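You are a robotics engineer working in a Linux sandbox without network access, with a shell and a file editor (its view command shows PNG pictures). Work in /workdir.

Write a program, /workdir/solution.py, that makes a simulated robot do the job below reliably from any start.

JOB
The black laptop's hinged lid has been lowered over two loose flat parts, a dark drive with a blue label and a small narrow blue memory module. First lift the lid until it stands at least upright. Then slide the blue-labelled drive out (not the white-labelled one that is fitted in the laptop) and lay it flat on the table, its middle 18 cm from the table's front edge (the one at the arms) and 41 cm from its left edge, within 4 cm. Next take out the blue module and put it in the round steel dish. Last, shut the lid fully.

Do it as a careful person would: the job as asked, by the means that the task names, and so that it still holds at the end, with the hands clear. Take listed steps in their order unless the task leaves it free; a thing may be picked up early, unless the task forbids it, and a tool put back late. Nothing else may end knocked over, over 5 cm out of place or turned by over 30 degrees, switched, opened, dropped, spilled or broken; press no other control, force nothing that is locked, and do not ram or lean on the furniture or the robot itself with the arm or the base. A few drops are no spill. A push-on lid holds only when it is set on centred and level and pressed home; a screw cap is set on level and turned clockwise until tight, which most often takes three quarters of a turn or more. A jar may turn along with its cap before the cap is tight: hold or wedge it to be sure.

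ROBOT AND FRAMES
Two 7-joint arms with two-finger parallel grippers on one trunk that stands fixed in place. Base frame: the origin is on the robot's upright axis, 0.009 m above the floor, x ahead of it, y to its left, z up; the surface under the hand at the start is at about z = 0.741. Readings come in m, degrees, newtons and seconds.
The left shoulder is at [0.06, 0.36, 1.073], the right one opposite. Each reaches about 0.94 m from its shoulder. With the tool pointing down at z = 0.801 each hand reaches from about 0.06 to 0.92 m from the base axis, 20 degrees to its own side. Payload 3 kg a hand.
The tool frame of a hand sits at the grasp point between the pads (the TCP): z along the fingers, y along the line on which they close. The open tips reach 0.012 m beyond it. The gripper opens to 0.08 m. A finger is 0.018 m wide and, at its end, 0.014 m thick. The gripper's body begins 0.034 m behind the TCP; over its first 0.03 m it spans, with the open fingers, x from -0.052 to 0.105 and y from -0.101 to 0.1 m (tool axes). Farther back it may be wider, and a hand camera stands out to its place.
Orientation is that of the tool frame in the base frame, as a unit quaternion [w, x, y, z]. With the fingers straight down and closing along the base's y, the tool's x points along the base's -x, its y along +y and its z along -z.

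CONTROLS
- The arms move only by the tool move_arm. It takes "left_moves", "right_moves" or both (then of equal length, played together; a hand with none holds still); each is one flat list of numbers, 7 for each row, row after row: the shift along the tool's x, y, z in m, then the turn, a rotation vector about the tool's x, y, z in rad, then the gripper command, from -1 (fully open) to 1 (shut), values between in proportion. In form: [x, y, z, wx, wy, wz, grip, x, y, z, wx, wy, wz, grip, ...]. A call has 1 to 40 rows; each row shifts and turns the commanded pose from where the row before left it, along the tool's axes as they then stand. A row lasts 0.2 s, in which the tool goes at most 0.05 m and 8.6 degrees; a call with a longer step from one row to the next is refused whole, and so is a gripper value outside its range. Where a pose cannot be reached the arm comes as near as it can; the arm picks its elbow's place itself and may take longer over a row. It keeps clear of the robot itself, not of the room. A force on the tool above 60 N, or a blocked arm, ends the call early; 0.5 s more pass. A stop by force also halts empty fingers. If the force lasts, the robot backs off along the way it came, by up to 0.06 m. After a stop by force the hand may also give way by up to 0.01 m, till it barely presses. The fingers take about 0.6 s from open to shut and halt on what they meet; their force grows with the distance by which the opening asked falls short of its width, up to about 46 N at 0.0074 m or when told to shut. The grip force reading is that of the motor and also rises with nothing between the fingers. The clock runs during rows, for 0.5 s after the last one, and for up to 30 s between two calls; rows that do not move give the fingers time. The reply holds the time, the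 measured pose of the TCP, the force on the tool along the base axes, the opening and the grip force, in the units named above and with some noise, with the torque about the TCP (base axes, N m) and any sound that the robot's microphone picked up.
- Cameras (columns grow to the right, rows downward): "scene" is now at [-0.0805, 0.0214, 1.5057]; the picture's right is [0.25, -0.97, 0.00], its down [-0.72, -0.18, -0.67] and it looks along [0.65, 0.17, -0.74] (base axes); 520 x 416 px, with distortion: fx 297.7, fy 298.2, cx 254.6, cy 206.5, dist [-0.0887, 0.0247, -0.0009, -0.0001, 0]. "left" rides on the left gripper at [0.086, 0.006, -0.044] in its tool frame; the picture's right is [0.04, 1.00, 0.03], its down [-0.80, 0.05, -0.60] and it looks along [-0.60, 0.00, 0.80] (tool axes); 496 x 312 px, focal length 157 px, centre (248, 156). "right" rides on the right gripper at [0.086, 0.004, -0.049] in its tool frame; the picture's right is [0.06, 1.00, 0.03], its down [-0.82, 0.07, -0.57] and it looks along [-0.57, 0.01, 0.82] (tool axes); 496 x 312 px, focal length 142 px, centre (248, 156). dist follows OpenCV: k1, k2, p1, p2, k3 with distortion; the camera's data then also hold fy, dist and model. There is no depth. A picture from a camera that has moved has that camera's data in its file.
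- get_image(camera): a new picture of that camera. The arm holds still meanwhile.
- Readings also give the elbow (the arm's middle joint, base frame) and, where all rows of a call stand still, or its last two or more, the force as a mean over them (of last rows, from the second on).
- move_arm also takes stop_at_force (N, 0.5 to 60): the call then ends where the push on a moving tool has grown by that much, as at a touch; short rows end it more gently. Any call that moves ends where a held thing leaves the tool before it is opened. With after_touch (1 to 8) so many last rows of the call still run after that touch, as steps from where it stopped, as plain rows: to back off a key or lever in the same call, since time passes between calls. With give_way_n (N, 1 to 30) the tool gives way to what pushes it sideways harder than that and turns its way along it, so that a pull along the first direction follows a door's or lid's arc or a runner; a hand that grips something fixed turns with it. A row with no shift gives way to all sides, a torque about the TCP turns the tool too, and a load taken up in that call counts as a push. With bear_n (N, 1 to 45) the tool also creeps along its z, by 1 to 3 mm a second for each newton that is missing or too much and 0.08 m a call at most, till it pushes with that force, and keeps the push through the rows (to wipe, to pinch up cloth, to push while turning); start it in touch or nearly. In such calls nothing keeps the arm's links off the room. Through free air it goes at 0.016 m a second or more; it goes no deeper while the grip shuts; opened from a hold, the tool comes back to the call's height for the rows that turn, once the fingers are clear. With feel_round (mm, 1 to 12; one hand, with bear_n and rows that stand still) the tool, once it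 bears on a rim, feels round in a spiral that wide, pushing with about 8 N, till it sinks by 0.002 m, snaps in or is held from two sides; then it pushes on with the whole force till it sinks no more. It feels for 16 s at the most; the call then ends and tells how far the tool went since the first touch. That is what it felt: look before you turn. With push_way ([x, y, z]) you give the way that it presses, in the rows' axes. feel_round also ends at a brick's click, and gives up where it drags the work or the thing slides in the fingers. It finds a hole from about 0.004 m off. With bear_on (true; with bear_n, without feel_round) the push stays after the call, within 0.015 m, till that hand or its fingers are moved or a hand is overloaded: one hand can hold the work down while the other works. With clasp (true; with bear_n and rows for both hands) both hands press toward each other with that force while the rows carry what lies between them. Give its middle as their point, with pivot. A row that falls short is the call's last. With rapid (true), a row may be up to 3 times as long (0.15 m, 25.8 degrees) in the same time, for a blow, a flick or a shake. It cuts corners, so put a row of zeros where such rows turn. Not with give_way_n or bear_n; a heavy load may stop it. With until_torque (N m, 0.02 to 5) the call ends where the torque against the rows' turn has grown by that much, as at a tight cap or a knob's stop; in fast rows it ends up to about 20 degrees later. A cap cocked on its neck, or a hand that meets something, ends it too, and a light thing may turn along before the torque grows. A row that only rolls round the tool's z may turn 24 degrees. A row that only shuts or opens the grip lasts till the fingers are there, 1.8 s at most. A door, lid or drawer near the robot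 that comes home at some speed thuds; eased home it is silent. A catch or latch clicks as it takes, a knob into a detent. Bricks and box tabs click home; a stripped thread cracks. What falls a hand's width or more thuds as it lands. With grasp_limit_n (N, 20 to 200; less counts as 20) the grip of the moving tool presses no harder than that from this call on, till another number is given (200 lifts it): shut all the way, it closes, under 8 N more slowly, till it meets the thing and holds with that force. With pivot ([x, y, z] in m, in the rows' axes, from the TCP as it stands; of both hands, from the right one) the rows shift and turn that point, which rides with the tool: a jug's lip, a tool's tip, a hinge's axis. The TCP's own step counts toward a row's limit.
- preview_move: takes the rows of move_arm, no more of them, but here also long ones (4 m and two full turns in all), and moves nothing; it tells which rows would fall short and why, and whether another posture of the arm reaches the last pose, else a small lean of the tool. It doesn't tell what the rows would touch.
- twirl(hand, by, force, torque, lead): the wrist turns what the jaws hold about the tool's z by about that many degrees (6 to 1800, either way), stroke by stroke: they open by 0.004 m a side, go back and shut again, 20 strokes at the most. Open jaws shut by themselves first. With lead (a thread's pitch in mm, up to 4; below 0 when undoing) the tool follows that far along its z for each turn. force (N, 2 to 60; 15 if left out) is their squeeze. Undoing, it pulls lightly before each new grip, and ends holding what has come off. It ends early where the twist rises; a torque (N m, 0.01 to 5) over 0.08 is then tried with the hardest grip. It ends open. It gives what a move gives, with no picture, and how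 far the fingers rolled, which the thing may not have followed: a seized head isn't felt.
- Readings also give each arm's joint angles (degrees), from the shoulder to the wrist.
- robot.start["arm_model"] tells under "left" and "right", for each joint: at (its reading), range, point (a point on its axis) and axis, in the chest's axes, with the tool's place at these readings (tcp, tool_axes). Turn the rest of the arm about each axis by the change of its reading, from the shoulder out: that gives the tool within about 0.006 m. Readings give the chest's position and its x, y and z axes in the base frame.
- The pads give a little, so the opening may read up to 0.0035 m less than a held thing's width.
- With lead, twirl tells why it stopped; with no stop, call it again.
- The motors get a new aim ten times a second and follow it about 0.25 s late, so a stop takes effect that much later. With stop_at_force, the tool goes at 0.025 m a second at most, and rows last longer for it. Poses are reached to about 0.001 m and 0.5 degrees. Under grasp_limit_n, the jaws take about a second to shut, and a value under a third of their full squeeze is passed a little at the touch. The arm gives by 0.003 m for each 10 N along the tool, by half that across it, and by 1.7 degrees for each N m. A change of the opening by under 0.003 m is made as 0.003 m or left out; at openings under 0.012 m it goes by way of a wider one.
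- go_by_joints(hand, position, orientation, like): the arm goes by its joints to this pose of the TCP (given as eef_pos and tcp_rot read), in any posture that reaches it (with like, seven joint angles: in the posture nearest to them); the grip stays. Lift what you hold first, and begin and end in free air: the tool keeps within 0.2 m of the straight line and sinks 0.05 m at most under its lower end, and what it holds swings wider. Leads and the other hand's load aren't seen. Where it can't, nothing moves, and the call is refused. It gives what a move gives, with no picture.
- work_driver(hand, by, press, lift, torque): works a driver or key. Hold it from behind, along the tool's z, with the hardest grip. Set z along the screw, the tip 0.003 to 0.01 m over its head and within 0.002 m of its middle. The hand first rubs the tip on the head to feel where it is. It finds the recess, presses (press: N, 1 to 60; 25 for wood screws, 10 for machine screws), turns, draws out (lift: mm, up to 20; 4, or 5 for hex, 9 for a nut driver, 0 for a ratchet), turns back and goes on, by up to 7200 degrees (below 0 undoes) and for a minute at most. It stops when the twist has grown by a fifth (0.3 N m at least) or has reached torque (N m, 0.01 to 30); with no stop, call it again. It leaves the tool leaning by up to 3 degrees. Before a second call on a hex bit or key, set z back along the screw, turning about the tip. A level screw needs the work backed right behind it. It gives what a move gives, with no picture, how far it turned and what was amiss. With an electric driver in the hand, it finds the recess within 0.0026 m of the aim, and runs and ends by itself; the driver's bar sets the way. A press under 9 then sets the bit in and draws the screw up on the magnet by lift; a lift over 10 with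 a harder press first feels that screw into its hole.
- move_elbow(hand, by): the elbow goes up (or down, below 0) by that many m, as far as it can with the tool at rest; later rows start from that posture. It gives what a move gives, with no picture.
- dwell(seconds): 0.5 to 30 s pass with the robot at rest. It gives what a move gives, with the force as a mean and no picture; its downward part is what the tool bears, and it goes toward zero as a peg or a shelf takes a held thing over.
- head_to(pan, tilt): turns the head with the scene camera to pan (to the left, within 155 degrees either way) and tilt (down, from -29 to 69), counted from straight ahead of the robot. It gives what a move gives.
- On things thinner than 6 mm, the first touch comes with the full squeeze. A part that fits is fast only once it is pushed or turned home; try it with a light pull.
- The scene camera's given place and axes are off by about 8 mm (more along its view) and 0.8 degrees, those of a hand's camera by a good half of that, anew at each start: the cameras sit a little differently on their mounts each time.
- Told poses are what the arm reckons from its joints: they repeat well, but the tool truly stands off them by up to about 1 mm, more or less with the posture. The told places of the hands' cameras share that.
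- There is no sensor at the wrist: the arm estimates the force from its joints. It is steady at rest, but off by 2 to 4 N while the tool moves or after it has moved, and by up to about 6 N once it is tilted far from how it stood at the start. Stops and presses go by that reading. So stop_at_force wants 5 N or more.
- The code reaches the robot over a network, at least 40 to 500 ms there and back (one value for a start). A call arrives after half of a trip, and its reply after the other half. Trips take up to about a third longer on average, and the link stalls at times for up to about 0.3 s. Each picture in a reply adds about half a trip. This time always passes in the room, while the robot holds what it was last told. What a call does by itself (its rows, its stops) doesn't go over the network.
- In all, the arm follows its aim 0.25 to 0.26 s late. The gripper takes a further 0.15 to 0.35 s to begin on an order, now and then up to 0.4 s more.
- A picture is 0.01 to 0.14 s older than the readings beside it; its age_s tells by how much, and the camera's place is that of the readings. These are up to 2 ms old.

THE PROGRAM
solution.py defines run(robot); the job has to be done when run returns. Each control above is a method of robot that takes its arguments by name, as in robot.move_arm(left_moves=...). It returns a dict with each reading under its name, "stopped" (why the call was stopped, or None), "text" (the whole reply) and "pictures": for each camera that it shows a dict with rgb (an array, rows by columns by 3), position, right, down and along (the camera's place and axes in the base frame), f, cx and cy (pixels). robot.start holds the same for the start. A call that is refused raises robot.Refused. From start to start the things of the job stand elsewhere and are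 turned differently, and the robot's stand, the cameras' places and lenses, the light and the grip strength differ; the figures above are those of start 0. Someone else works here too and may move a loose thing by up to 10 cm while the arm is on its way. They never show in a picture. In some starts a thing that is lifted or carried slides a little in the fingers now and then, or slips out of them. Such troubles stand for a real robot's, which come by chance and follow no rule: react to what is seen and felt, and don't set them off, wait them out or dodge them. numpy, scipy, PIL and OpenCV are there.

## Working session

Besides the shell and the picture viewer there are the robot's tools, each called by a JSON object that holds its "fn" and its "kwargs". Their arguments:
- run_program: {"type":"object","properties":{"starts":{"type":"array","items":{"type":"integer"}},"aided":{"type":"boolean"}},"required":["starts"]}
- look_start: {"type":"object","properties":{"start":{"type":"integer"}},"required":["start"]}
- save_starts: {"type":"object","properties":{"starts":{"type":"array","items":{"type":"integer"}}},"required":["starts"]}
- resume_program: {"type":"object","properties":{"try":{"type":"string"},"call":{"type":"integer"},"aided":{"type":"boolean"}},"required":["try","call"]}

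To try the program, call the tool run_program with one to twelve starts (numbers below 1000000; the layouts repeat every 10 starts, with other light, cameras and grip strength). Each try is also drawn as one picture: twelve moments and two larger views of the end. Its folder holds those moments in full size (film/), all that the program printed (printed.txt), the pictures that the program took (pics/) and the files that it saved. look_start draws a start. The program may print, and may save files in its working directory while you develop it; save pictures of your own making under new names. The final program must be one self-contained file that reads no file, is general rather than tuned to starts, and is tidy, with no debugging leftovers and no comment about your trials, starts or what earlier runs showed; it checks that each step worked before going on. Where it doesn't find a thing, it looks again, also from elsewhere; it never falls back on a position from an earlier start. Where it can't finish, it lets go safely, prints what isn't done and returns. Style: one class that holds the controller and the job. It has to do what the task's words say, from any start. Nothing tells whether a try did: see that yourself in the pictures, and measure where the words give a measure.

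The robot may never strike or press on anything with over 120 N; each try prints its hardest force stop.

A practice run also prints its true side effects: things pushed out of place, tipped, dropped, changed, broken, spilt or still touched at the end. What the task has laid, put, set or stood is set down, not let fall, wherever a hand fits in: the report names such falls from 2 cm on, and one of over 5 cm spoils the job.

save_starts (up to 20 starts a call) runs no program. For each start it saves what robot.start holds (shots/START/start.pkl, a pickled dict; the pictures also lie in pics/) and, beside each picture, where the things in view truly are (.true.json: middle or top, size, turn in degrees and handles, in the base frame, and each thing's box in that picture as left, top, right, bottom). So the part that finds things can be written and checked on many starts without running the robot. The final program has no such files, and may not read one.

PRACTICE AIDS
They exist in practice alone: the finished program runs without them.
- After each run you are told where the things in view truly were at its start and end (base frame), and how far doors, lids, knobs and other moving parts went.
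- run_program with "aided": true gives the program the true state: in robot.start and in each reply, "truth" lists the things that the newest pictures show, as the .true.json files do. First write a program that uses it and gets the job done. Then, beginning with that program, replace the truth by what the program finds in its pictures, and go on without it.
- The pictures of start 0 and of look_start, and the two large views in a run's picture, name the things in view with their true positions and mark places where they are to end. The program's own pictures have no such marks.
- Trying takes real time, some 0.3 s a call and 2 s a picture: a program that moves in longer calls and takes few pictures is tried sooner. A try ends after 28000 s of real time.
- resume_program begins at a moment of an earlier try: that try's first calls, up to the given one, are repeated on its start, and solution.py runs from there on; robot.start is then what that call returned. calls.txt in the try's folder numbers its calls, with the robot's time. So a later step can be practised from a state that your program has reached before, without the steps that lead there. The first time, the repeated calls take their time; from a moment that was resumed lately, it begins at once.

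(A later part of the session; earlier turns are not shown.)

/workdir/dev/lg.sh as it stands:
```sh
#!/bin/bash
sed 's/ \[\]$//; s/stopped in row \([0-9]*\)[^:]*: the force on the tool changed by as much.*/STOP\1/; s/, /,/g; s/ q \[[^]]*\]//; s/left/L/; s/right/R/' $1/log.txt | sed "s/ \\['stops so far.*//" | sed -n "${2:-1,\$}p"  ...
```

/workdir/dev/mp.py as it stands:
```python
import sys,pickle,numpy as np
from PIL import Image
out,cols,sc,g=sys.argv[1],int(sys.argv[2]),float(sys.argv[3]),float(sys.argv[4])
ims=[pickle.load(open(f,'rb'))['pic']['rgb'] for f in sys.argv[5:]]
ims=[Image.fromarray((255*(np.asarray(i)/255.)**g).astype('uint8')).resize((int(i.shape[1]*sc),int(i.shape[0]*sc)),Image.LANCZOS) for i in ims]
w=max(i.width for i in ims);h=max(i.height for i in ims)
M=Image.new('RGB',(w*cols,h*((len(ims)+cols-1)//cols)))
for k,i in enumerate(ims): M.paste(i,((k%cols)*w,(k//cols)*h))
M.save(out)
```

View /workdir/runs/016_start33/film.png

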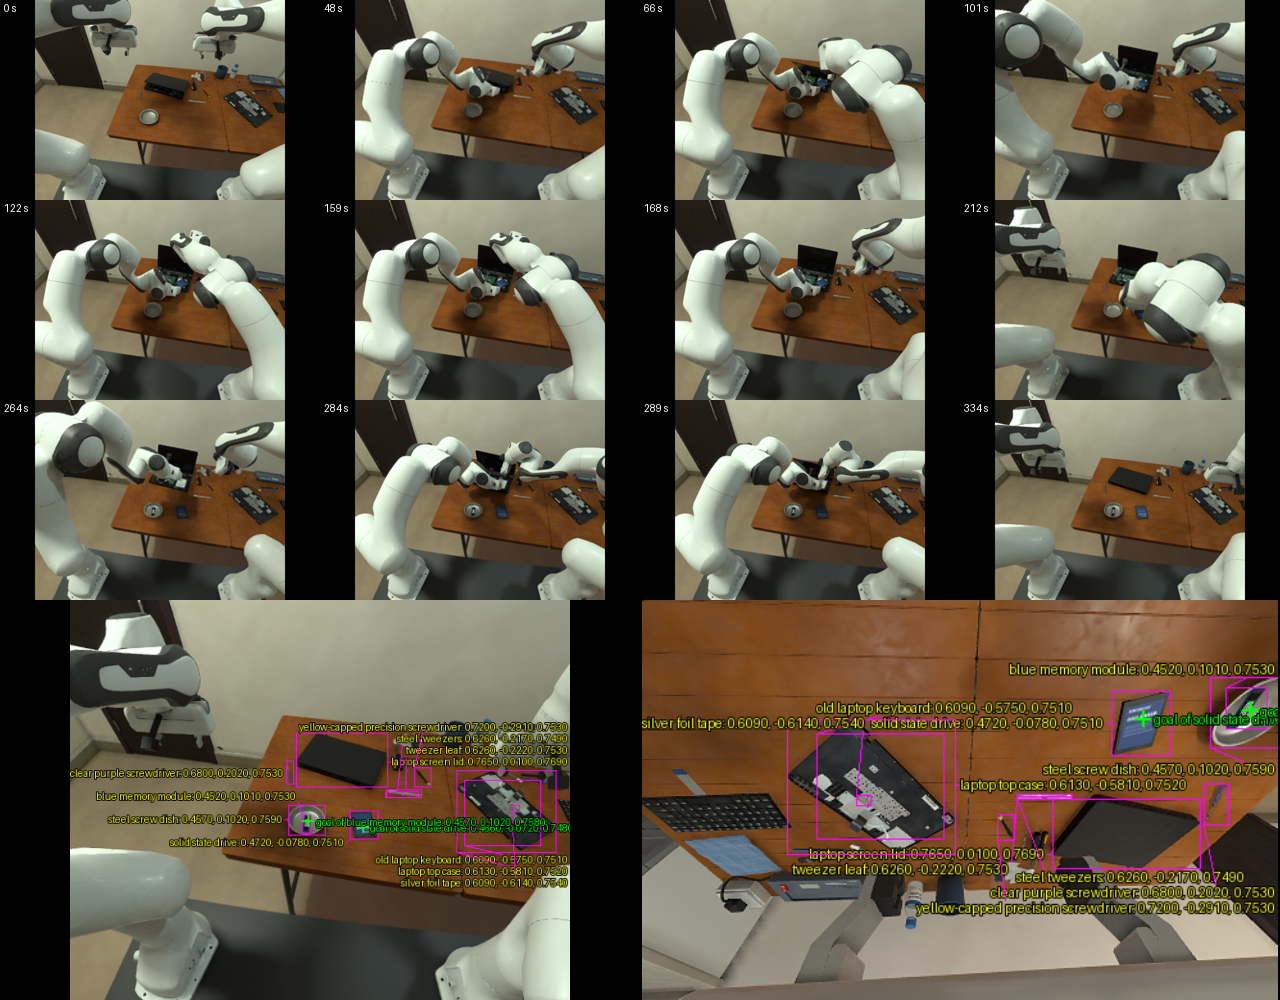

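{"fn": "run_program", "kwargs": {"starts": [34,35,36,37,38,39,40,41,42,43], "aided": true}}

```text
start 34: the program ran to its end; ended at 257 s after 127 calls; force stops 0; side effects: none; picture: runs/017_start34/film.png
truly, at the start (base frame, m): laptop screen lid middle [0.739, -0.012, 0.794], turned to 15.0 degrees (shut 0.0, open 130.0); solid state drive middle [0.715, -0.097, 0.762], turned 65.0 degrees; table front strip top [0.396, -0.412, 0.748], turned -91.0 degrees; steel screw dish middle [0.459, 0.146, 0.76], turned -21.0 degrees; clear purple screwdriver middle [0.656, 0.215, 0.754], turned 12.0 degrees; green socket board middle [0.748, 0.128, 0.758], turned -80.0 degrees; left laptop speaker middle [0.646, 0.032, 0.755], turned -80.0 degrees; tweezer leaf middle [0.646, -0.28, 0.753], turned to -0.0 degrees (shut 0.0, open 3.0)
truly, at the end (base frame, m): laptop screen lid middle [0.734, -0.012, 0.769], turned to -0.0 degrees (shut 0.0, open 130.0); solid state drive middle [0.454, -0.113, 0.752], turned 89.0 degrees; table front strip top [0.396, -0.412, 0.748], turned -91.0 degrees; blue memory module middle [0.458, 0.147, 0.754], turned 137.0 degrees; steel screw dish middle [0.46, 0.145, 0.76], turned -21.0 degrees; tweezer leaf middle [0.646, -0.28, 0.753], turned to -0.0 degrees (shut 0.0, open 3.0); steel tweezers middle [0.649, -0.276, 0.749], turned 46.0 degrees; old laptop keyboard middle [0.615, -0.597, 0.752], turned -81.0 degrees; clear purple screwdriver middle [0.656, 0.215, 0.754], turned 12.0 degrees; yellow-capped precision screwdriver middle [0.699, -0.328, 0.754], turned 37.0 degrees; laptop top case middle [0.622, -0.595, 0.753], turned -81.0 degrees
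truly, parts that move: laptop screen lid turns from 0 (shut) to 130 (open) degrees: 15 at the start, -0 to 100.7 on the way, -0 at the end; tweezer leaf turns from 0 (shut) to 3 (open) degrees: -0 at the start, -0 to -0 on the way, -0 at the end; keyboard ribbon fold turns from 0 (shut) to 80 (open) degrees: -1.6 at the start, -1.6 to -1.6 on the way, -1.6 at the end; silver foil tape turns from 0 (shut) to 150 (open) degrees: -0 at the start, -0 to -0 on the way, -0 at the end; keyboard ribbon end turns from 0 (shut) to 80 (open) degrees: -0 at the start, -0 to -0 on the way, -0 at the end
Done: the drive lies on the table, the module is in the dish and the lid is shut.

start 35: the program ran to its end; ended at 280 s after 128 calls; force stops 0; side effects: none; picture: runs/017_start35/film.png
truly, at the start (base frame, m): laptop screen lid middle [0.757, 0.078, 0.797], turned to 15.0 degrees (shut 0.0, open 130.0); solid state drive middle [0.746, -0.006, 0.766], turned -105.0 degrees; table front strip top [0.395, -0.325, 0.752], turned -90.0 degrees; steel screw dish middle [0.435, 0.113, 0.763], turned 167.0 degrees; tweezer leaf middle [0.645, -0.176, 0.757], turned to -0.0 degrees (shut 0.0, open 3.0); steel tweezers middle [0.649, -0.172, 0.752], turned 47.0 degrees; clear purple screwdriver middle [0.661, 0.292, 0.757], turned -19.0 degrees; yellow-capped precision screwdriver middle [0.724, -0.23, 0.757], turned 35.0 degrees; green socket board middle [0.738, 0.216, 0.761], turned -68.0 degrees; long black and orange screwdriver middle [0.799, -0.124, 0.76], turned 2.0 degrees; thick black screwdriver middle [0.795, -0.141, 0.761], turned 6.0 degrees; right laptop speaker middle [0.695, -0.012, 0.758], turned -68.0 degrees; left laptop speaker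 middle [0.656, 0.102, 0.758], turned -68.0 degrees; slim pink screwdriver middle [0.756, -0.173, 0.755], turned -176.0 degrees; memory module middle [0.7, 0.098, 0.759], turned -68.0 degrees; hard drive middle [0.765, -0.011, 0.758], turned -68.0 degrees
truly, at the end (base frame, m): laptop screen lid middle [0.747, 0.075, 0.772], turned to -0.0 degrees (shut 0.0, open 130.0); solid state drive middle [0.454, -0.023, 0.755], turned -96.0 degrees; table front strip top [0.395, -0.325, 0.752], turned -90.0 degrees; blue memory module middle [0.432, 0.114, 0.757], turned -7.0 degrees; steel screw dish middle [0.435, 0.113, 0.763], turned 167.0 degrees; old laptop keyboard middle [0.604, -0.522, 0.755], turned -81.0 degrees; clear purple screwdriver middle [0.661, 0.292, 0.757], turned -19.0 degrees; laptop top case middle [0.61, -0.52, 0.756], turned -81.0 degrees; silver foil tape middle [0.639, -0.538, 0.758], turned to -0.0 degrees (shut 0.0, open 150.0); keyboard ribbon fold middle [0.682, -0.498, 0.768], turned to -1.6 degrees (shut 0.0, open 80.0); keyboard ribbon end middle [0.696, -0.493, 0.773], turned to -0.0 degrees (shut 0.0, open 80.0)
truly, parts that move: laptop screen lid turns from 0 (shut) to 130 (open) degrees: 15 at the start, -0 to 99.9 on the way, -0 at the end; tweezer leaf turns from 0 (shut) to 3 (open) degrees: -0 at the start, -0 to -0 on the way, -0 at the end; silver foil tape turns from 0 (shut) to 150 (open) degrees: -0 at the start, -0 to -0 on the way, -0 at the end; keyboard ribbon fold turns from 0 (shut) to 80 (open) degrees: -1.6 at the start, -1.6 to -1.6 on the way, -1.6 at the end; keyboard ribbon end turns from 0 (shut) to 80 (open) degrees: -0 at the start, -0 to -0 on the way, -0 at the end
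Done: the drive lies on the table, the module is in the dish and the lid is shut.

start 36: the program ran to its end; ended at 391 s after 204 calls; force stops 0; side effects: none; picture: runs/017_start36/film.png
truly, at the start (base frame, m): laptop screen lid middle [0.778, 0.025, 0.801], turned to 15.0 degrees (shut 0.0, open 130.0); solid state drive middle [0.773, -0.072, 0.769], turned 144.0 degrees; table front strip top [0.444, -0.391, 0.756], turned -87.0 degrees; steel screw dish middle [0.402, 0.092, 0.767], turned 103.0 degrees; clear purple screwdriver middle [0.631, 0.199, 0.761], turned 34.0 degrees; green socket board middle [0.766, 0.165, 0.765], turned -71.0 degrees
truly, at the end (base frame, m): laptop screen lid middle [0.77, 0.024, 0.776], turned to -0.0 degrees (shut 0.0, open 130.0); solid state drive middle [0.483, -0.087, 0.759], turned 84.0 degrees; table front strip top [0.444, -0.391, 0.756], turned -87.0 degrees; blue memory module middle [0.398, 0.092, 0.761], turned -13.0 degrees; steel screw dish middle [0.403, 0.092, 0.767], turned 103.0 degrees; clear purple screwdriver middle [0.631, 0.199, 0.761], turned 34.0 degrees; old laptop keyboard middle [0.681, -0.566, 0.759], turned -122.0 degrees
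truly, parts that move: laptop screen lid turns from 0 (shut) to 130 (open) degrees: 15 at the start, -0 to 101.5 on the way, -0 at the end; tweezer leaf turns from 0 (shut) to 3 (open) degrees: -0 at the start, -0 to -0 on the way, -0 at the end
Done: the drive lies on the table, the module is in the dish and the lid is shut.

start 37: the program ran to its end; ended at 255 s after 130 calls; force stops 0; side effects: none; picture: runs/017_start37/film.png
truly, at the start (base frame, m): laptop screen lid middle [0.785, 0.051, 0.795], turned to 15.0 degrees (shut 0.0, open 130.0); solid state drive middle [0.761, -0.022, 0.762], turned -167.0 degrees; table front strip top [0.434, -0.339, 0.749], turned -90.0 degrees; steel screw dish middle [0.486, 0.148, 0.76], turned 171.0 degrees; tweezer leaf middle [0.643, -0.182, 0.754], turned to -0.0 degrees (shut 0.0, open 3.0); steel tweezers middle [0.647, -0.178, 0.75], turned 44.0 degrees; clear purple screwdriver middle [0.675, 0.286, 0.754], turned 12.0 degrees; yellow-capped precision screwdriver middle [0.804, -0.219, 0.754], turned 1.0 degrees; long black and orange screwdriver middle [0.838, -0.139, 0.757], turned 2.0 degrees; thick black screwdriver middle [0.833, -0.156, 0.759], turned 6.0 degrees; slim pink screwdriver middle [0.794, -0.188, 0.753], turned -176.0 degrees; right laptop speaker middle [0.693, -0.008, 0.756], turned -91.0 degrees; hard drive middle [0.758, -0.034, 0.755], turned -91.0 degrees; keyboard ribbon end middle [0.729, -0.47, 0.771], turned to -0.0 degrees (shut 0.0, open 80.0); left laptop speaker middle [0.702, 0.112, 0.756], turned -91.0 degrees; keyboard ribbon fold middle [0.716, -0.478, 0.765], turned to -1.6 degrees (shut 0.0, open 80.0)
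truly, at the end (base frame, m): laptop screen lid middle [0.78, 0.052, 0.77], turned to -0.0 degrees (shut 0.0, open 130.0); solid state drive middle [0.494, -0.04, 0.752], turned 98.0 degrees; table front strip top [0.434, -0.339, 0.749], turned -90.0 degrees; blue memory module middle [0.484, 0.147, 0.754], turned -8.0 degrees; steel screw dish middle [0.487, 0.147, 0.76], turned 171.0 degrees; clear purple screwdriver middle [0.675, 0.286, 0.754], turned 12.0 degrees; old laptop keyboard middle [0.647, -0.522, 0.752], turned -66.0 degrees; laptop top case middle [0.653, -0.518, 0.753], turned -66.0 degrees; silver foil tape middle [0.685, -0.528, 0.755], turned to -0.0 degrees (shut 0.0, open 150.0); keyboard ribbon fold middle [0.716, -0.478, 0.765], turned to -1.6 degrees (shut 0.0, open 80.0); keyboard ribbon end middle [0.729, -0.47, 0.771], turned to -0.0 degrees (shut 0.0, open 80.0)
truly, parts that move: laptop screen lid turns from 0 (shut) to 130 (open) degrees: 15 at the start, -0 to 101.3 on the way, -0 at the end; tweezer leaf turns from 0 (shut) to 3 (open) degrees: -0 at the start, -0 to -0 on the way, -0 at the end; keyboard ribbon end turns from 0 (shut) to 80 (open) degrees: -0 at the start, -0 to -0 on the way, -0 at the end; keyboard ribbon fold turns from 0 (shut) to 80 (open) degrees: -1.6 at the start, -1.6 to -1.6 on the way, -1.6 at the end; silver foil tape turns from 0 (shut) to 150 (open) degrees: -0 at the start, -0 to -0 on the way, -0 at the end
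Done: the drive lies on the table, the module is in the dish and the lid is shut.

start 38: the program ran to its end; ended at 237 s after 126 calls; force stops 0; side effects: none; picture: runs/017_start38/film.png
truly, at the start (base frame, m): laptop screen lid middle [0.772, 0.025, 0.792], turned to 15.0 degrees (shut 0.0, open 130.0); solid state drive middle [0.728, -0.052, 0.76], turned -77.0 degrees; table front strip top [0.444, -0.38, 0.746], turned -88.0 degrees; steel screw dish middle [0.466, 0.23, 0.758], turned 151.0 degrees; tweezer leaf middle [0.676, -0.224, 0.751], turned to -0.0 degrees (shut 0.0, open 3.0); steel tweezers middle [0.68, -0.22, 0.747], turned 46.0 degrees; yellow-capped precision screwdriver middle [0.792, -0.25, 0.752], turned -4.0 degrees; long black and orange screwdriver middle [0.841, -0.165, 0.754], turned 4.0 degrees; thick black screwdriver middle [0.837, -0.182, 0.756], turned 8.0 degrees; slim pink screwdriver middle [0.816, -0.22, 0.75], turned 176.0 degrees; right laptop speaker middle [0.682, -0.036, 0.753], turned -89.0 degrees; clear purple screwdriver middle [0.658, 0.225, 0.751], turned 6.0 degrees
truly, at the end (base frame, m): laptop screen lid middle [0.768, 0.027, 0.767], turned to -0.0 degrees (shut 0.0, open 130.0); solid state drive middle [0.493, -0.075, 0.75], turned -82.0 degrees; table front strip top [0.444, -0.38, 0.746], turned -88.0 degrees; blue memory module middle [0.464, 0.232, 0.752], turned 139.0 degrees; steel screw dish middle [0.466, 0.23, 0.758], turned 151.0 degrees; old laptop keyboard middle [0.652, -0.553, 0.749], turned -115.0 degrees; clear purple screwdriver middle [0.658, 0.225, 0.751], turned 6.0 degrees; laptop top case middle [0.659, -0.555, 0.751], turned -115.0 degrees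; tweezer leaf middle [0.676, -0.224, 0.751], turned to -0.0 degrees (shut 0.0, open 3.0)
truly, parts that move: laptop screen lid turns from 0 (shut) to 130 (open) degrees: 15 at the start, -0 to 100.7 on the way, -0 at the end; tweezer leaf turns from 0 (shut) to 3 (open) degrees: -0 at the start, -0 to -0 on the way, -0 at the end; silver foil tape turns from 0 (shut) to 150 (open) degrees: -0 at the start, -0 to -0 on the way, -0 at the end
Done: the drive lies on the table, the module is in the dish and the lid is shut.

start 39: the program ran to its end; ended at 142 s after 82 calls; force stops 0; side effects: new drive is still touched; picture: runs/017_start39/film.png
truly, at the start (base frame, m): laptop screen lid middle [0.799, -0.05, 0.788], turned to 15.0 degrees (shut 0.0, open 130.0); solid state drive middle [0.774, -0.126, 0.757], turned -129.0 degrees; table front strip top [0.403, -0.416, 0.743], turned -97.0 degrees; steel screw dish middle [0.502, 0.139, 0.754], turned 114.0 degrees; clear purple screwdriver middle [0.67, 0.14, 0.748], turned 37.0 degrees; tweezer leaf middle [0.665, -0.311, 0.748], turned to -0.0 degrees (shut 0.0, open 3.0); steel tweezers middle [0.669, -0.308, 0.743], turned 40.0 degrees; right laptop speaker middle [0.719, -0.124, 0.749], turned -81.0 degrees
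truly, at the end (base frame, m): laptop screen lid middle [0.921, -0.03, 0.855], turned to 100.3 degrees (shut 0.0, open 130.0); solid state drive middle [0.42, -0.405, 1.064], turned -90.0 degrees; table front strip top [0.403, -0.416, 0.743], turned -97.0 degrees; blue memory module middle [0.798, 0.015, 0.751], turned -175.0 degrees; steel screw dish middle [0.502, 0.139, 0.754], turned 114.0 degrees; tweezer leaf middle [0.665, -0.311, 0.748], turned to -0.0 degrees (shut 0.0, open 3.0); old laptop keyboard middle [0.599, -0.621, 0.746], turned -53.0 degrees; laptop top case middle [0.604, -0.616, 0.747], turned -53.0 degrees
truly, parts that move: laptop screen lid turns from 0 (shut) to 130 (open) degrees: 15 at the start, 14.4 to 100.3 on the way, 100.3 at the end; tweezer leaf turns from 0 (shut) to 3 (open) degrees: -0 at the start, -0 to -0 on the way, -0 at the end; keyboard ribbon end turns from 0 (shut) to 80 (open) degrees: -0 at the start, -0 to -0 on the way, -0 at the end; keyboard ribbon fold turns from 0 (shut) to 80 (open) degrees: -1.6 at the start, -1.6 to -1.6 on the way, -1.6 at the end; silver foil tape turns from 0 (shut) to 150 (open) degrees: -0 at the start, -0 to -0 on the way, -0 at the end
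Stopped: the right hand did not get where it had to (out of reach). Not done: lay the drive on the table; put the module in the dish; shut the lid; check that both parts still lie in their places; draw the hands back.

start 40: the program ran to its end; ended at 204 s after 109 calls; force stops 0; side effects: none; picture: runs/017_start40/film.png
truly, at the start (base frame, m): laptop screen lid middle [0.736, 0.161, 0.787], turned to 15.0 degrees (shut 0.0, open 130.0); solid state drive middle [0.745, 0.078, 0.755], turned 166.0 degrees; table front strip top [0.43, -0.286, 0.741], turned -83.0 degrees; steel screw dish middle [0.31, 0.231, 0.752], turned -64.0 degrees; clear purple screwdriver middle [0.658, 0.37, 0.746], turned 61.0 degrees; green socket board middle [0.694, 0.295, 0.75], turned -58.0 degrees; tweezer leaf middle [0.63, -0.122, 0.746], turned to -0.0 degrees (shut 0.0, open 3.0); steel tweezers middle [0.633, -0.118, 0.742], turned 52.0 degrees; yellow-capped precision screwdriver middle [0.709, -0.161, 0.746], turned 30.0 degrees; left laptop speaker middle [0.633, 0.168, 0.748], turned -58.0 degrees
truly, at the end (base frame, m): laptop screen lid middle [0.833, 0.221, 0.853], turned to 100.5 degrees (shut 0.0, open 130.0); solid state drive middle [0.443, 0.017, 0.744], turned -84.0 degrees; table front strip top [0.43, -0.286, 0.741], turned -83.0 degrees; blue memory module middle [0.309, 0.233, 0.746], turned 160.0 degrees; steel screw dish middle [0.311, 0.231, 0.752], turned -63.0 degrees; clear purple screwdriver middle [0.658, 0.37, 0.746], turned 61.0 degrees; old laptop keyboard middle [0.675, -0.446, 0.744], turned -29.0 degrees; laptop top case middle [0.677, -0.439, 0.745], turned -29.0 degrees; keyboard ribbon fold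 middle [0.703, -0.369, 0.757], turned to -1.6 degrees (shut 0.0, open 80.0); green socket board middle [0.694, 0.294, 0.75], turned -58.0 degrees
truly, parts that move: laptop screen lid turns from 0 (shut) to 130 (open) degrees: 15 at the start, 14.4 to 100.5 on the way, 100.5 at the end; tweezer leaf turns from 0 (shut) to 3 (open) degrees: -0 at the start, -0 to -0 on the way, -0 at the end; keyboard ribbon fold turns from 0 (shut) to 80 (open) degrees: -1.6 at the start, -1.6 to -1.6 on the way, -1.6 at the end; keyboard ribbon end turns from 0 (shut) to 80 (open) degrees: -0 at the start, -0 to -0 on the way, -0 at the end; silver foil tape turns from 0 (shut) to 150 (open) degrees: -0 at the start, -0 to -0 on the way, -0 at the end; keyboard ribbon root turns from 0 (shut) to 80 (open) degrees: -1.8 at the start, -1.8 to -1.8 on the way, -1.8 at the end
Stopped: it found no way there; nothing moved. Not done: shut the lid; check that both parts still lie in their places; draw the hands back.

start 41: the program ran to its end; ended at 242 s after 126 calls; force stops 0; side effects: none; picture: runs/017_start41/film.png
truly, at the start (base frame, m): laptop screen lid middle [0.732, 0.068, 0.794], turned to 15.0 degrees (shut 0.0, open 130.0); solid state drive middle [0.727, -0.006, 0.763], turned -36.0 degrees; table front strip top [0.428, -0.358, 0.749], turned -85.0 degrees; steel screw dish middle [0.326, 0.219, 0.76], turned -105.0 degrees; clear purple screwdriver middle [0.606, 0.228, 0.754], turned 16.0 degrees; green socket board middle [0.711, 0.206, 0.758], turned -67.0 degrees; left laptop speaker middle [0.632, 0.091, 0.755], turned -67.0 degrees; tweezer leaf middle [0.664, -0.202, 0.754], turned to -0.0 degrees (shut 0.0, open 3.0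); memory module middle [0.675, 0.088, 0.756], turned -67.0 degrees; steel tweezers middle [0.667, -0.198, 0.749], turned 52.0 degrees; right laptop speaker middle [0.672, -0.023, 0.755], turned -67.0 degrees
truly, at the end (base frame, m): laptop screen lid middle [0.728, 0.067, 0.769], turned to -0.0 degrees (shut 0.0, open 130.0); solid state drive middle [0.458, -0.057, 0.752], turned -88.0 degrees; table front strip top [0.428, -0.358, 0.749], turned -85.0 degrees; blue memory module middle [0.325, 0.22, 0.754], turned -30.0 degrees; steel screw dish middle [0.326, 0.219, 0.76], turned -105.0 degrees; clear purple screwdriver middle [0.606, 0.228, 0.754], turned 16.0 degrees; old laptop keyboard middle [0.664, -0.522, 0.752], turned -62.0 degrees; laptop top case middle [0.669, -0.518, 0.753], turned -62.0 degrees
truly, parts that move: laptop screen lid turns from 0 (shut) to 130 (open) degrees: 15 at the start, -0 to 100.2 on the way, -0 at the end; tweezer leaf turns from 0 (shut) to 3 (open) degrees: -0 at the start, -0 to -0 on the way, -0 at the end; keyboard ribbon fold turns from 0 (shut) to 80 (open) degrees: -1.6 at the start, -1.6 to -1.6 on the way, -1.6 at the end; silver foil tape turns from 0 (shut) to 150 (open) degrees: -0 at the start, -0 to -0 on the way, -0 at the end; keyboard ribbon end turns from 0 (shut) to 80 (open) degrees: -0 at the start, -0 to -0 on the way, -0 at the end; keyboard ribbon root turns from 0 (shut) to 80 (open) degrees: -1.8 at the start, -1.8 to -1.8 on the way, -1.8 at the end
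Done: the drive lies on the table, the module is in the dish and the lid is shut.

start 42: the program ran to its end; ended at 441 s after 187 calls; force stops 0; side effects: none; picture: runs/017_start42/film.png
truly, at the start (base frame, m): laptop screen lid middle [0.789, -0.01, 0.795], turned to 15.0 degrees (shut 0.0, open 130.0); solid state drive middle [0.769, -0.082, 0.762], turned 87.0 degrees; table front strip top [0.388, -0.373, 0.749], turned -97.0 degrees; steel screw dish middle [0.501, 0.232, 0.76], turned -104.0 degrees; tweezer leaf middle [0.622, -0.33, 0.754], turned to -0.0 degrees (shut 0.0, open 3.0); clear purple screwdriver middle [0.771, 0.209, 0.754], turned -9.0 degrees; steel tweezers middle [0.623, -0.324, 0.75], turned 81.0 degrees
truly, at the end (base frame, m): laptop screen lid middle [0.787, -0.013, 0.775], turned to 3.3 degrees (shut 0.0, open 130.0); solid state drive middle [0.482, -0.082, 0.753], turned 90.0 degrees; table front strip top [0.388, -0.373, 0.749], turned -97.0 degrees; blue memory module middle [0.499, 0.232, 0.754], turned 130.0 degrees; steel screw dish middle [0.501, 0.232, 0.76], turned -104.0 degrees; tweezer leaf middle [0.622, -0.33, 0.754], turned to -0.0 degrees (shut 0.0, open 3.0); steel tweezers middle [0.623, -0.324, 0.75], turned 81.0 degrees; old laptop keyboard middle [0.573, -0.588, 0.752], turned -94.0 degrees; laptop top case middle [0.58, -0.588, 0.753], turned -94.0 degrees; silver foil tape middle [0.604, -0.612, 0.755], turned to -0.0 degrees (shut 0.0, open 150.0); keyboard ribbon fold middle [0.655, -0.582, 0.765], turned to -1.6 degrees (shut 0.0, open 80.0); keyboard ribbon end middle [0.67, -0.581, 0.771], turned to -0.0 degrees (shut 0.0, open 80.0)
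truly, parts that move: laptop screen lid turns from 0 (shut) to 130 (open) degrees: 15 at the start, 3.3 to 98 on the way, 3.3 at the end; tweezer leaf turns from 0 (shut) to 3 (open) degrees: -0 at the start, -0 to -0 on the way, -0 at the end; silver foil tape turns from 0 (shut) to 150 (open) degrees: -0 at the start, -0 to -0 on the way, -0 at the end; keyboard ribbon fold turns from 0 (shut) to 80 (open) degrees: -1.6 at the start, -1.6 to -1.6 on the way, -1.6 at the end; keyboard ribbon end turns from 0 (shut) to 80 (open) degrees: -0 at the start, -0 to -0 on the way, -0 at the end
Stopped: the lid did not go home; it stands at 10 degrees. Not done: shut the lid; check that both parts still lie in their places; draw the hands back.

start 43: the program ran to its end; ended at 296 s after 126 calls; force stops 0; side effects: none; picture: runs/017_start43/film.png
truly, at the start (base frame, m): laptop screen lid middle [0.778, 0.003, 0.794], turned to 15.0 degrees (shut 0.0, open 130.0); solid state drive middle [0.714, -0.069, 0.762], turned 38.0 degrees; table front strip top [0.4, -0.374, 0.748], turned -93.0 degrees; steel screw dish middle [0.456, 0.103, 0.759], turned -63.0 degrees; tweezer leaf middle [0.626, -0.222, 0.753], turned to -0.0 degrees (shut 0.0, open 3.0)
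truly, at the end (base frame, m): laptop screen lid middle [0.769, 0.004, 0.769], turned to -0.0 degrees (shut 0.0, open 130.0); solid state drive middle [0.468, -0.077, 0.751], turned -75.0 degrees; table front strip top [0.4, -0.374, 0.748], turned -93.0 degrees; blue memory module middle [0.455, 0.103, 0.753], turned -178.0 degrees; steel screw dish middle [0.456, 0.103, 0.759], turned -62.0 degrees; old laptop keyboard middle [0.609, -0.575, 0.751], turned -147.0 degrees; tweezer leaf middle [0.626, -0.222, 0.753], turned to -0.0 degrees (shut 0.0, open 3.0); steel tweezers middle [0.626, -0.217, 0.749], turned 88.0 degrees; laptop top case middle [0.613, -0.581, 0.752], turned -147.0 degrees; silver foil tape middle [0.609, -0.614, 0.754], turned to -0.0 degrees (shut 0.0, open 150.0); clear purple screwdriver middle [0.68, 0.202, 0.753], turned 19.0 degrees; yellow-capped precision screwdriver middle [0.72, -0.291, 0.753], turned 27.0 degrees
truly, parts that move: laptop screen lid turns from 0 (shut) to 130 (open) degrees: 15 at the start, -0 to 100.2 on the way, -0 at the end; tweezer leaf turns from 0 (shut) to 3 (open) degrees: -0 at the start, -0 to -0 on the way, -0 at the end; silver foil tape turns from 0 (shut) to 150 (open) degrees: -0 at the start, -0 to -0 on the way, -0 at the end
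Done: the drive lies on the table, the module is in the dish and the lid is shut.
```

```bash
cd /workdir && python dev/sm.py runs/017_*; echo 39; dev/lg.sh runs/017_start39 '1,$' 260 | tail -19 | sed 's/  */ /g'; echo 40;  dev/lg.sh runs/017_start40 '1,$' 200 | tail -12 | sed 's/  */ /g'; tail -12 runs/017_start40/calls.txt | tr '\n' ';'; echo 42; dev/lg.sh runs/017_start42 '1,$' 200 | grep -v '^ t' | sed 's/  */ /g'
```

```text
34: Il14 pin11.6 sw5N sw7N Il99 pkr12.4 ok pkl7.4 ok Il99 pin5.8 sw9N shut Il-2
35: Il14 pin11.8 sw1N sw4N Il99 pkr11.3 ok pkl8.9 ok Il99 pin5.2 sw8N shut Il-1
36: Il14 pin11.3 sw1N sw2N Il100 pkr10.8 ok pkl8.0 ok no-m(p14) no-m(p15) lean25 no-m(p17) pkr49.4FAIL(w0.035) no-m(p18) no-m(p19) lean25 no-m(p21) pkr52.1FAIL(w0.035) no-m(p22) no-m(p23) lean25 no-m(p25) pkr51.6FAIL(w0.035) no-m(p26) no-m(p27) no-m(p28) no-m(p29) no-m(p30) no-m(p31) Il100 pin5.4 sw5N shut Il-1
37: Il15 pin11.2 sw3N sw3N Il100 pkr11.1 ok pkl8.4 ok Il100 pin5.7 sw9N shut Il0
38: Il16 CTrue(p5 [-1.2, -5.1, 0.3, 0.6] 0.5) pin15.4 sw7N sw5N Il100 pkr9.9 ok pkl7.8 ok Il100 CTrue(p16 [-1.5, 3.6, -0.2, 0.4] 0.63) pin5.3 sw5N shut Il0
39: Il15 pin11.7 sw2N sw8N Il100 pkr11.1 ok no-d(p10) lean25
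40: Il14 pin11.6 sw3N sw8N Il99 pkl11.1 SLIP pkl11.1 ok pkl8.5 ok Il100
41: Il14 pin12.0 sw4N sw6N Il99 pkr11.9 ok pkl7.5 ok Il99 pin5.5 sw5N shut Il-1
42: Il16 pin11.7 sw2N sw3N Ir98 pkr11.4 ok pkl8.6 ok Ir98 pin5.8 sw6N NOTSHUT Ir10(e[-3.1, 3.9, -0.1, 3.4] p17)(sh0.63 p17) shut Ir9(e[-2.1, 3.7, 0.1, 3.9] p18) shut Ir10(e[-2.6, 4.1, 0.1, 5.6] p19) shut Ir10(e[-2.2, 4.3, 0.1, 6.5] p20)
43: Ir14 pin11.2 sw7N sw7N Ir99 pkr11.2 ok pkl7.7 ok Ir99 pin5.1 sw7N shut Ir-1
39
 t108.6 r p[ 0.6693 -0.1441 0.7896] tip34.3 F[2.0,-0.1,-2.5] w0.0689 
 t111.6 r p[ 0.4949 -0.1225 0.7876] tip32.3 F[1.1,-0.3,-1.2] w0.0689 
 t112.5 r p[ 0.4932 -0.1227 0.7882] tip32.9 F[0.1,-0.7,-0.7] w0.0689 
carry R True tip32.9 [0.1,-0.7,-0.7] 0.0689
 t119.2 r p[ 0.4935 -0.1228 0.7561] tip0.8 F[0.7,1.2,0.4] w0.0689 stop_at_force TOUCH 
 t120.7 r p[ 0.4939 -0.1222 0.7564] tip1.1 F[0.2,-0.2,0.1] w0.0689 stop_at_force TOUCH 
 t121.4 r p[ 0.493 -0.1225 0.757 ] tip1.7 F[1.0,-0.7,-0.6] w0.0689 
 t123.0 r p[ 0.493 -0.1227 0.7567] tip1.4 F[1.5,0.0,-0.3] w0.0797 
 t124.4 r p[ 0.4927 -0.1228 0.8252] tip69.9 F[-0.2,0.5,-2.5] w0.0797 
 t126.0 r p[ 0.494 -0.1224 0.8243] tip69.0 F[0.7,-0.8,-0.6] w0.0797 
see p10 drive None [[0.495,-0.127,0.815],-80.0,1] dish [0.5001 0.1299]
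 t128.3 r p[ 0.7055 -0.0652 0.8635] tip108.2 F[-0.1,-1.1,-0.7] w0.0797 
see p11 drive (array([ 0.9496,-0.0851, 0.7503]),95.0) [[0.706,-0.07,0.854],-80.0,1] dish [0.5001 0.1299]
 t131.5 r p[ 0.7154 -0.1259 0.8531] tip97.8 F[0.1,0.5,-0.8] w0.0797 
lean_to_reach R 25 tip97.8 [0.1,0.5,-0.8] 0.0797
 t133.6 r p[ 0.8357 -0.1074 0.8259] tip70.6 F[-3.0,-1.0,-0.4] w0.0797 
 t134.4 r p[ 0.8358 -0.1073 0.8259] tip70.6 F[-1.7,-0.6,-0.9] w0.0797 
 t136.1 r p[ 0.8365 -0.1258 0.9039] tip148.6 F[-0.5,0.4,-1.6] w0.0797 
 t138.3 r p[ 0.7859 -0.1253 1.0354] tip280.1 F[-0.6,0.2,-1.6] w0.0797 
40
carry L True tip32.7 [0.2,-1.8,-0.9] 0.0211
 t183.3 l p[0.3121 0.2319 0.7591] tip6.2 F[-0.4,-1.9,-1.1] w0.0211 stop_at_force TOUCH 
 t184.5 l p[0.312 0.2316 0.7588] tip5.9 F[-0.7,-3.1,-1.4] w0.0211 stop_at_force TOUCH 
 t185.3 l p[0.3118 0.2315 0.7597] tip6.8 F[-1.0,-3.2,-1.8] w0.0211 
 t187.0 l p[0.3118 0.2315 0.7597] tip6.8 F[-1.1,-3.2,-1.8] w0.036 
 t188.4 l p[0.3116 0.2317 0.8222] tip69.3 F[2.1,-0.8,-0.8] w0.036 
 t190.8 l p[0.31 0.2325 0.8215] tip68.6 F[0.1,-3.6,1.8] w0.0795 
see p16 module (array([0.3076,0.231 ,0.7469]),159.7) [[0.309,0.233,0.746],160.0,0] dish [0.3105 0.2299]
 t194.6 l p[0.5154 0.3434 1.0109] tip258.0 F[0.7,-3.1,-0.8] w0.0795 
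inspect p17 L [ 0.8118 0.2134 32.63 99.5184] err [-3.2 3.4 0.7 -1. ] share 0.99
 t197.3 l p[0.4813 0.3605 1.0813] tip328.4 F[-0.3,-3.1,-0.9] w0.0795 
 t198.7 l p[0.432 0.3608 1.0324] tip279.5 F[1.9,-1.2,-1.5] w0.0795 
97 183.3 s move_arm;98 184.5 s move_arm;99 185.3 s move_arm;100 187.0 s move_arm;101 188.4 s move_arm;102 190.8 s move_arm;103 191.0 s get_image;104 194.6 s move_arm;105 194.7 s get_image;106 197.3 s move_arm;107 198.7 s move_arm;108 203.7 s go_by_joints;42
survey 0.7492 [ 0.4816 -0.0817 0.7492] [0.4997 0.2302 0.7712] [0.388,-0.373,0.749]
inspect p4 L [ 0.8805 -0.0055 1.6984 16.0679] err [-1.5 1.5 -0. 1.1] share 0.97
confirm p5 True err [-0.4 -3.4 -0.3 1.1] share 0.7
pin R True tip11.7 [1.5,-5.5,46.7] 0.0792
swing_lid L True tip162.7 [0.6,0.3,-2.3] 0.0799
swing_lid L True tip217.5 [0.9,1.6,-2.0] 0.0799
inspect p6 R [ 0.8836 -0.0077 0.5544 98.3106] err [-2.4 3.3 -0. 0.4] share 0.7
see p7 drive (array([ 0.7753,-0.0831, 0.7662]),176.0) [[0.772,-0.084,0.762],86.0,0] dish [0.4997 0.2302]
lean_to_reach R 0 tip98.8 [0.0,-1.4,0.8] 0.0799
see p8 drive (array([ 0.7726,-0.0829, 0.7662]),175.9) [[0.772,-0.084,0.762],86.0,0] dish [0.4997 0.2302]
pick R True tip11.4 [0.3,-0.5,2.2] 0.0687
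carry R True tip33.7 [0.8,-1.3,0.2] 0.0687
see p10 drive (array([ 0.4827,-0.0813, 0.7562]),180.0) [[0.482,-0.082,0.753],90.0,0] dish [0.4997 0.2302]
see p11 module (array([0.7974,0.0587,0.7582]),180.0) [[0.795,0.058,0.758],-179.0,2] dish [0.4997 0.2302]
lean_to_reach L 0 tip98.2 [-0.4,-0.3,-1.7] 0.0364
see p12 module (array([0.7954,0.0583,0.7582]),0.5) [[0.795,0.058,0.758],-179.0,2] dish [0.4997 0.2302]
pick L True tip8.6 [0.4,0.5,-1.8] 0.0211
carry L True tip33.5 [-0.7,2.0,-2.3] 0.0211
see p14 module (array([0.497 ,0.2307,0.7552]),127.0) [[0.499,0.232,0.754],130.0,0] dish [0.4997 0.2302]
inspect p15 R [ 0.8845 -0.0082 0.4182 98.4286] err [-1.5 2.8 -0.2 0.5] share 0.77
confirm p16 True err [0.3 3.2 0.4 0.5] share 0.82
pin L True tip5.8 [-1.0,11.0,45.8] 0.0153
swing_lid R True tip152.7 [2.1,-2.9,4.3] 0.0799
lower_lid R False tip104.1 [0.8,1.2,1.1] 0.0799
inspect p17 R [ 0.8789 -0.0131 -0.6586 9.9972] err [-3.1 3.9 -0.1 3.4] share 0.63
lower_lid R True tip101.3 [1.0,0.1,0.8] 0.0799
inspect p18 R [ 0.8809 -0.0123 -0.4839 9.2148] err [-2.1 3.7 0.1 3.9] share 0.98
lower_lid R True tip99.4 [1.5,-0.4,0.5] 0.0799
inspect p19 R [ 0.8814 -0.0109 -0.489 9.6599] err [-2.6 4.1 0.1 5.6] share 0.9
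lower_lid R True tip99.4 [0.7,-0.4,1.9] 0.0799
inspect p20 R [ 0.8818 -0.0107 -0.5215 9.8131] err [-2.2 4.3 0.1 6.5] share 0.87
```

```bash
cd /workdir && python dev/mp.py dev/m.png 2 1.3 0.7 runs/017_start39/p08* runs/017_start39/p09* runs/017_start39/p10* runs/017_start39/p11* runs/017_start42/p15* runs/017_start42/p16* runs/017_start42/p17* runs/017_start42/p20*; dev/lg.sh runs/017_start39 '1,$' 200 | sed 's/  */ /g' | grep -A9 'see p8'; dev/lg.sh runs/017_start42 '1,$' 200 | sed 's/  */ /g' | grep -A38 'confirm p16'
```

```text
see p8 drive (array([ 0.7794,-0.1233, 0.7603]),140.2) [[0.78,-0.124,0.757],-130.0,0] dish [0.5001 0.1419]
 t100.3 r p[ 0.7798 -0.1235 0.7814] tip26.1 F[-1.0,-0.6,-0.3] w0.0799 
 t103.5 r p[ 0.7801 -0.1235 0.7663] tip11.0 F[1.0,1.1,-0.5] w0.0799 stop_at_force 
 t105.7 r p[ 0.7801 -0.1235 0.7664] tip11.1 F[1.0,0.7,-0.3] w0.0689 grasp_limit_n 
pick R True tip11.1 [1.0,0.7,-0.3] 0.0689
 t106.4 r p[ 0.779 -0.1226 0.7776] tip22.3 F[0.1,0.1,-1.1] w0.0689 
 t108.6 r p[ 0.6693 -0.1441 0.7896] tip34.3 F[2.0,-0.1,-2.5] w0.0689 
 t111.6 r p[ 0.4949 -0.1225 0.7876] tip32.3 F[1.1,-0.3,-1.2] w0.0689 
 t112.5 r p[ 0.4932 -0.1227 0.7882] tip32.9 F[0.1,-0.7,-0.7] w0.0689 
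carry R True tip32.9 [0.1,-0.7,-0.7] 0.0689
confirm p16 True err [0.3 3.2 0.4 0.5] share 0.82
 t209.1 l p[ 0.7192 -0.0107 0.7736] tip12.4 F[1.8,-0.2,-2.2] w0.0241 
 t211.6 l p[ 0.7192 -0.0104 0.7683] tip7.1 F[0.1,0.6,-1.4] w0.017 stop_at_force TOUCH 
 t213.2 l p[ 0.7191 -0.0104 0.7681] tip6.9 F[1.9,1.5,-0.7] w0.017 stop_at_force TOUCH 
 t215.9 l p[ 0.7186 -0.0112 0.767 ] tip5.8 F[-1.0,11.0,45.8] w0.0153 bear_n bear_on 
pin L True tip5.8 [-1.0,11.0,45.8] 0.0153
 t218.6 r p[ 0.891 -0.1035 0.9583] tip197.1 F[0.2,0.6,2.2] w0.0799 
 t220.9 r p[ 0.912 -0.0876 0.9342] tip173.0 F[2.0,-0.7,-0.2] w0.0799 
 t223.0 r p[ 0.872 -0.0837 0.9501] tip188.9 F[39.6,8.1,26.0] w0.0802 
 t224.9 r p[ 0.8283 -0.0853 0.9477] tip186.5 F[36.4,5.0,31.2] w0.0802 
 t226.8 r p[ 0.7891 -0.0861 0.9391] tip177.9 F[32.8,3.6,29.7] w0.0802 
 t228.8 r p[ 0.7496 -0.087 0.9286] tip167.4 F[33.0,3.1,30.5] w0.0802 
 t230.1 r p[ 0.7323 -0.0878 0.9165] tip155.3 F[32.3,4.4,29.9] w0.0802 
 t231.4 r p[ 0.7401 -0.0873 0.9138] tip152.6 F[10.8,-5.3,7.8] w0.0799 
 t232.3 r p[ 0.7406 -0.087 0.9139] tip152.7 F[2.1,-2.9,4.3] w0.0799 
swing_lid R True tip152.7 [2.1,-2.9,4.3] 0.0799
 t235.1 l p[ 0.7154 -0.0133 0.7674] tip6.2 F[-8.2,2.1,7.4] w0.0167 bear_n 
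 t236.4 l p[ 0.719 -0.0108 0.7729] tip11.7 F[-0.6,-1.1,-2.9] w0.017 
 t237.7 l p[ 0.7188 -0.0112 0.7826] tip21.4 F[0.9,0.4,-3.6] w0.017 
 t239.0 l p[ 0.6687 -0.0112 0.788 ] tip26.8 F[0.8,0.0,-3.3] w0.017 
 t240.3 l p[ 0.6087 -0.0129 0.8176] tip56.4 F[-0.7,2.1,-1.6] w0.017 
 t242.0 l p[0.6076 0.1069 0.9379] tip176.7 F[1.3,-0.6,-5.1] w0.017 
 t249.8 r p[ 0.6691 -0.0805 0.819 ] tip57.8 F[0.1,-8.5,45.2] w0.0799 
 t253.3 r p[ 0.6673 -0.0805 0.8036] tip42.4 F[0.0,-0.5,0.2] w0.0799 stop_at_force TOUCH 
 t255.0 r p[ 0.6673 -0.08 0.8028] tip41.6 F[0.5,-1.0,0.6] w0.0799 stop_at_force TOUCH 
 t258.7 r p[ 0.6682 -0.0794 0.8004] tip39.2 F[1.4,1.5,1.6] w0.0799 stop_at_force TOUCH 
 t262.3 r p[ 0.6696 -0.0793 0.7981] tip36.9 F[0.3,1.3,2.7] w0.0799 stop_at_force TOUCH 
 t266.3 r p[ 0.6701 -0.0789 0.7958] tip34.6 F[1.8,0.5,2.2] w0.0799 stop_at_force TOUCH 
 t270.2 r p[ 0.6703 -0.0782 0.7936] tip32.4 F[0.9,1.5,2.4] w0.0799 stop_at_force TOUCH 
 t274.2 r p[ 0.6714 -0.0779 0.7913] tip30.1 F[0.6,-1.3,1.8] w0.0799 stop_at_force TOUCH 
 t278.1 r p[ 0.6725 -0.0774 0.7887] tip27.5 F[-0.8,-1.3,5.1] w0.0799 stop_at_force TOUCH 
 t283.6 r p[ 0.6737 -0.0766 0.7853] tip24.1 F[-1.6,-0.7,7.7] w0.0796 stop_at_force TOUCH 
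 t288.1 r p[ 0.6745 -0.0763 0.7847] tip23.5 F[0.4,-1.2,7.5] w0.0796 stop_at_force TOUCH 
 t290.4 r p[ 0.6724 -0.0776 0.8653] tip104.1 F[0.8,1.2,1.1] w0.0799 
lower_lid R False tip104.1 [0.8,1.2,1.1] 0.0799
 t292.6 r p[ 0.711 -0.2802 1.0192] tip258.0 F[1.7,-0.2,0.3] w0.0799 
inspect p17 R [ 0.8789 -0.0131 -0.6586 9.9972] err [-3.1 3.9 -0.1 3.4] share 0.63
 t296.6 r p[ 0.662 -0.0848 0.8846] tip123.4 F[0.5,-1.1,0.9] w0.0799 
 t299.0 r p[ 0.665 -0.0803 0.8372] tip76.0 F[1.1,-0.8,0.9] w0.0799 
```

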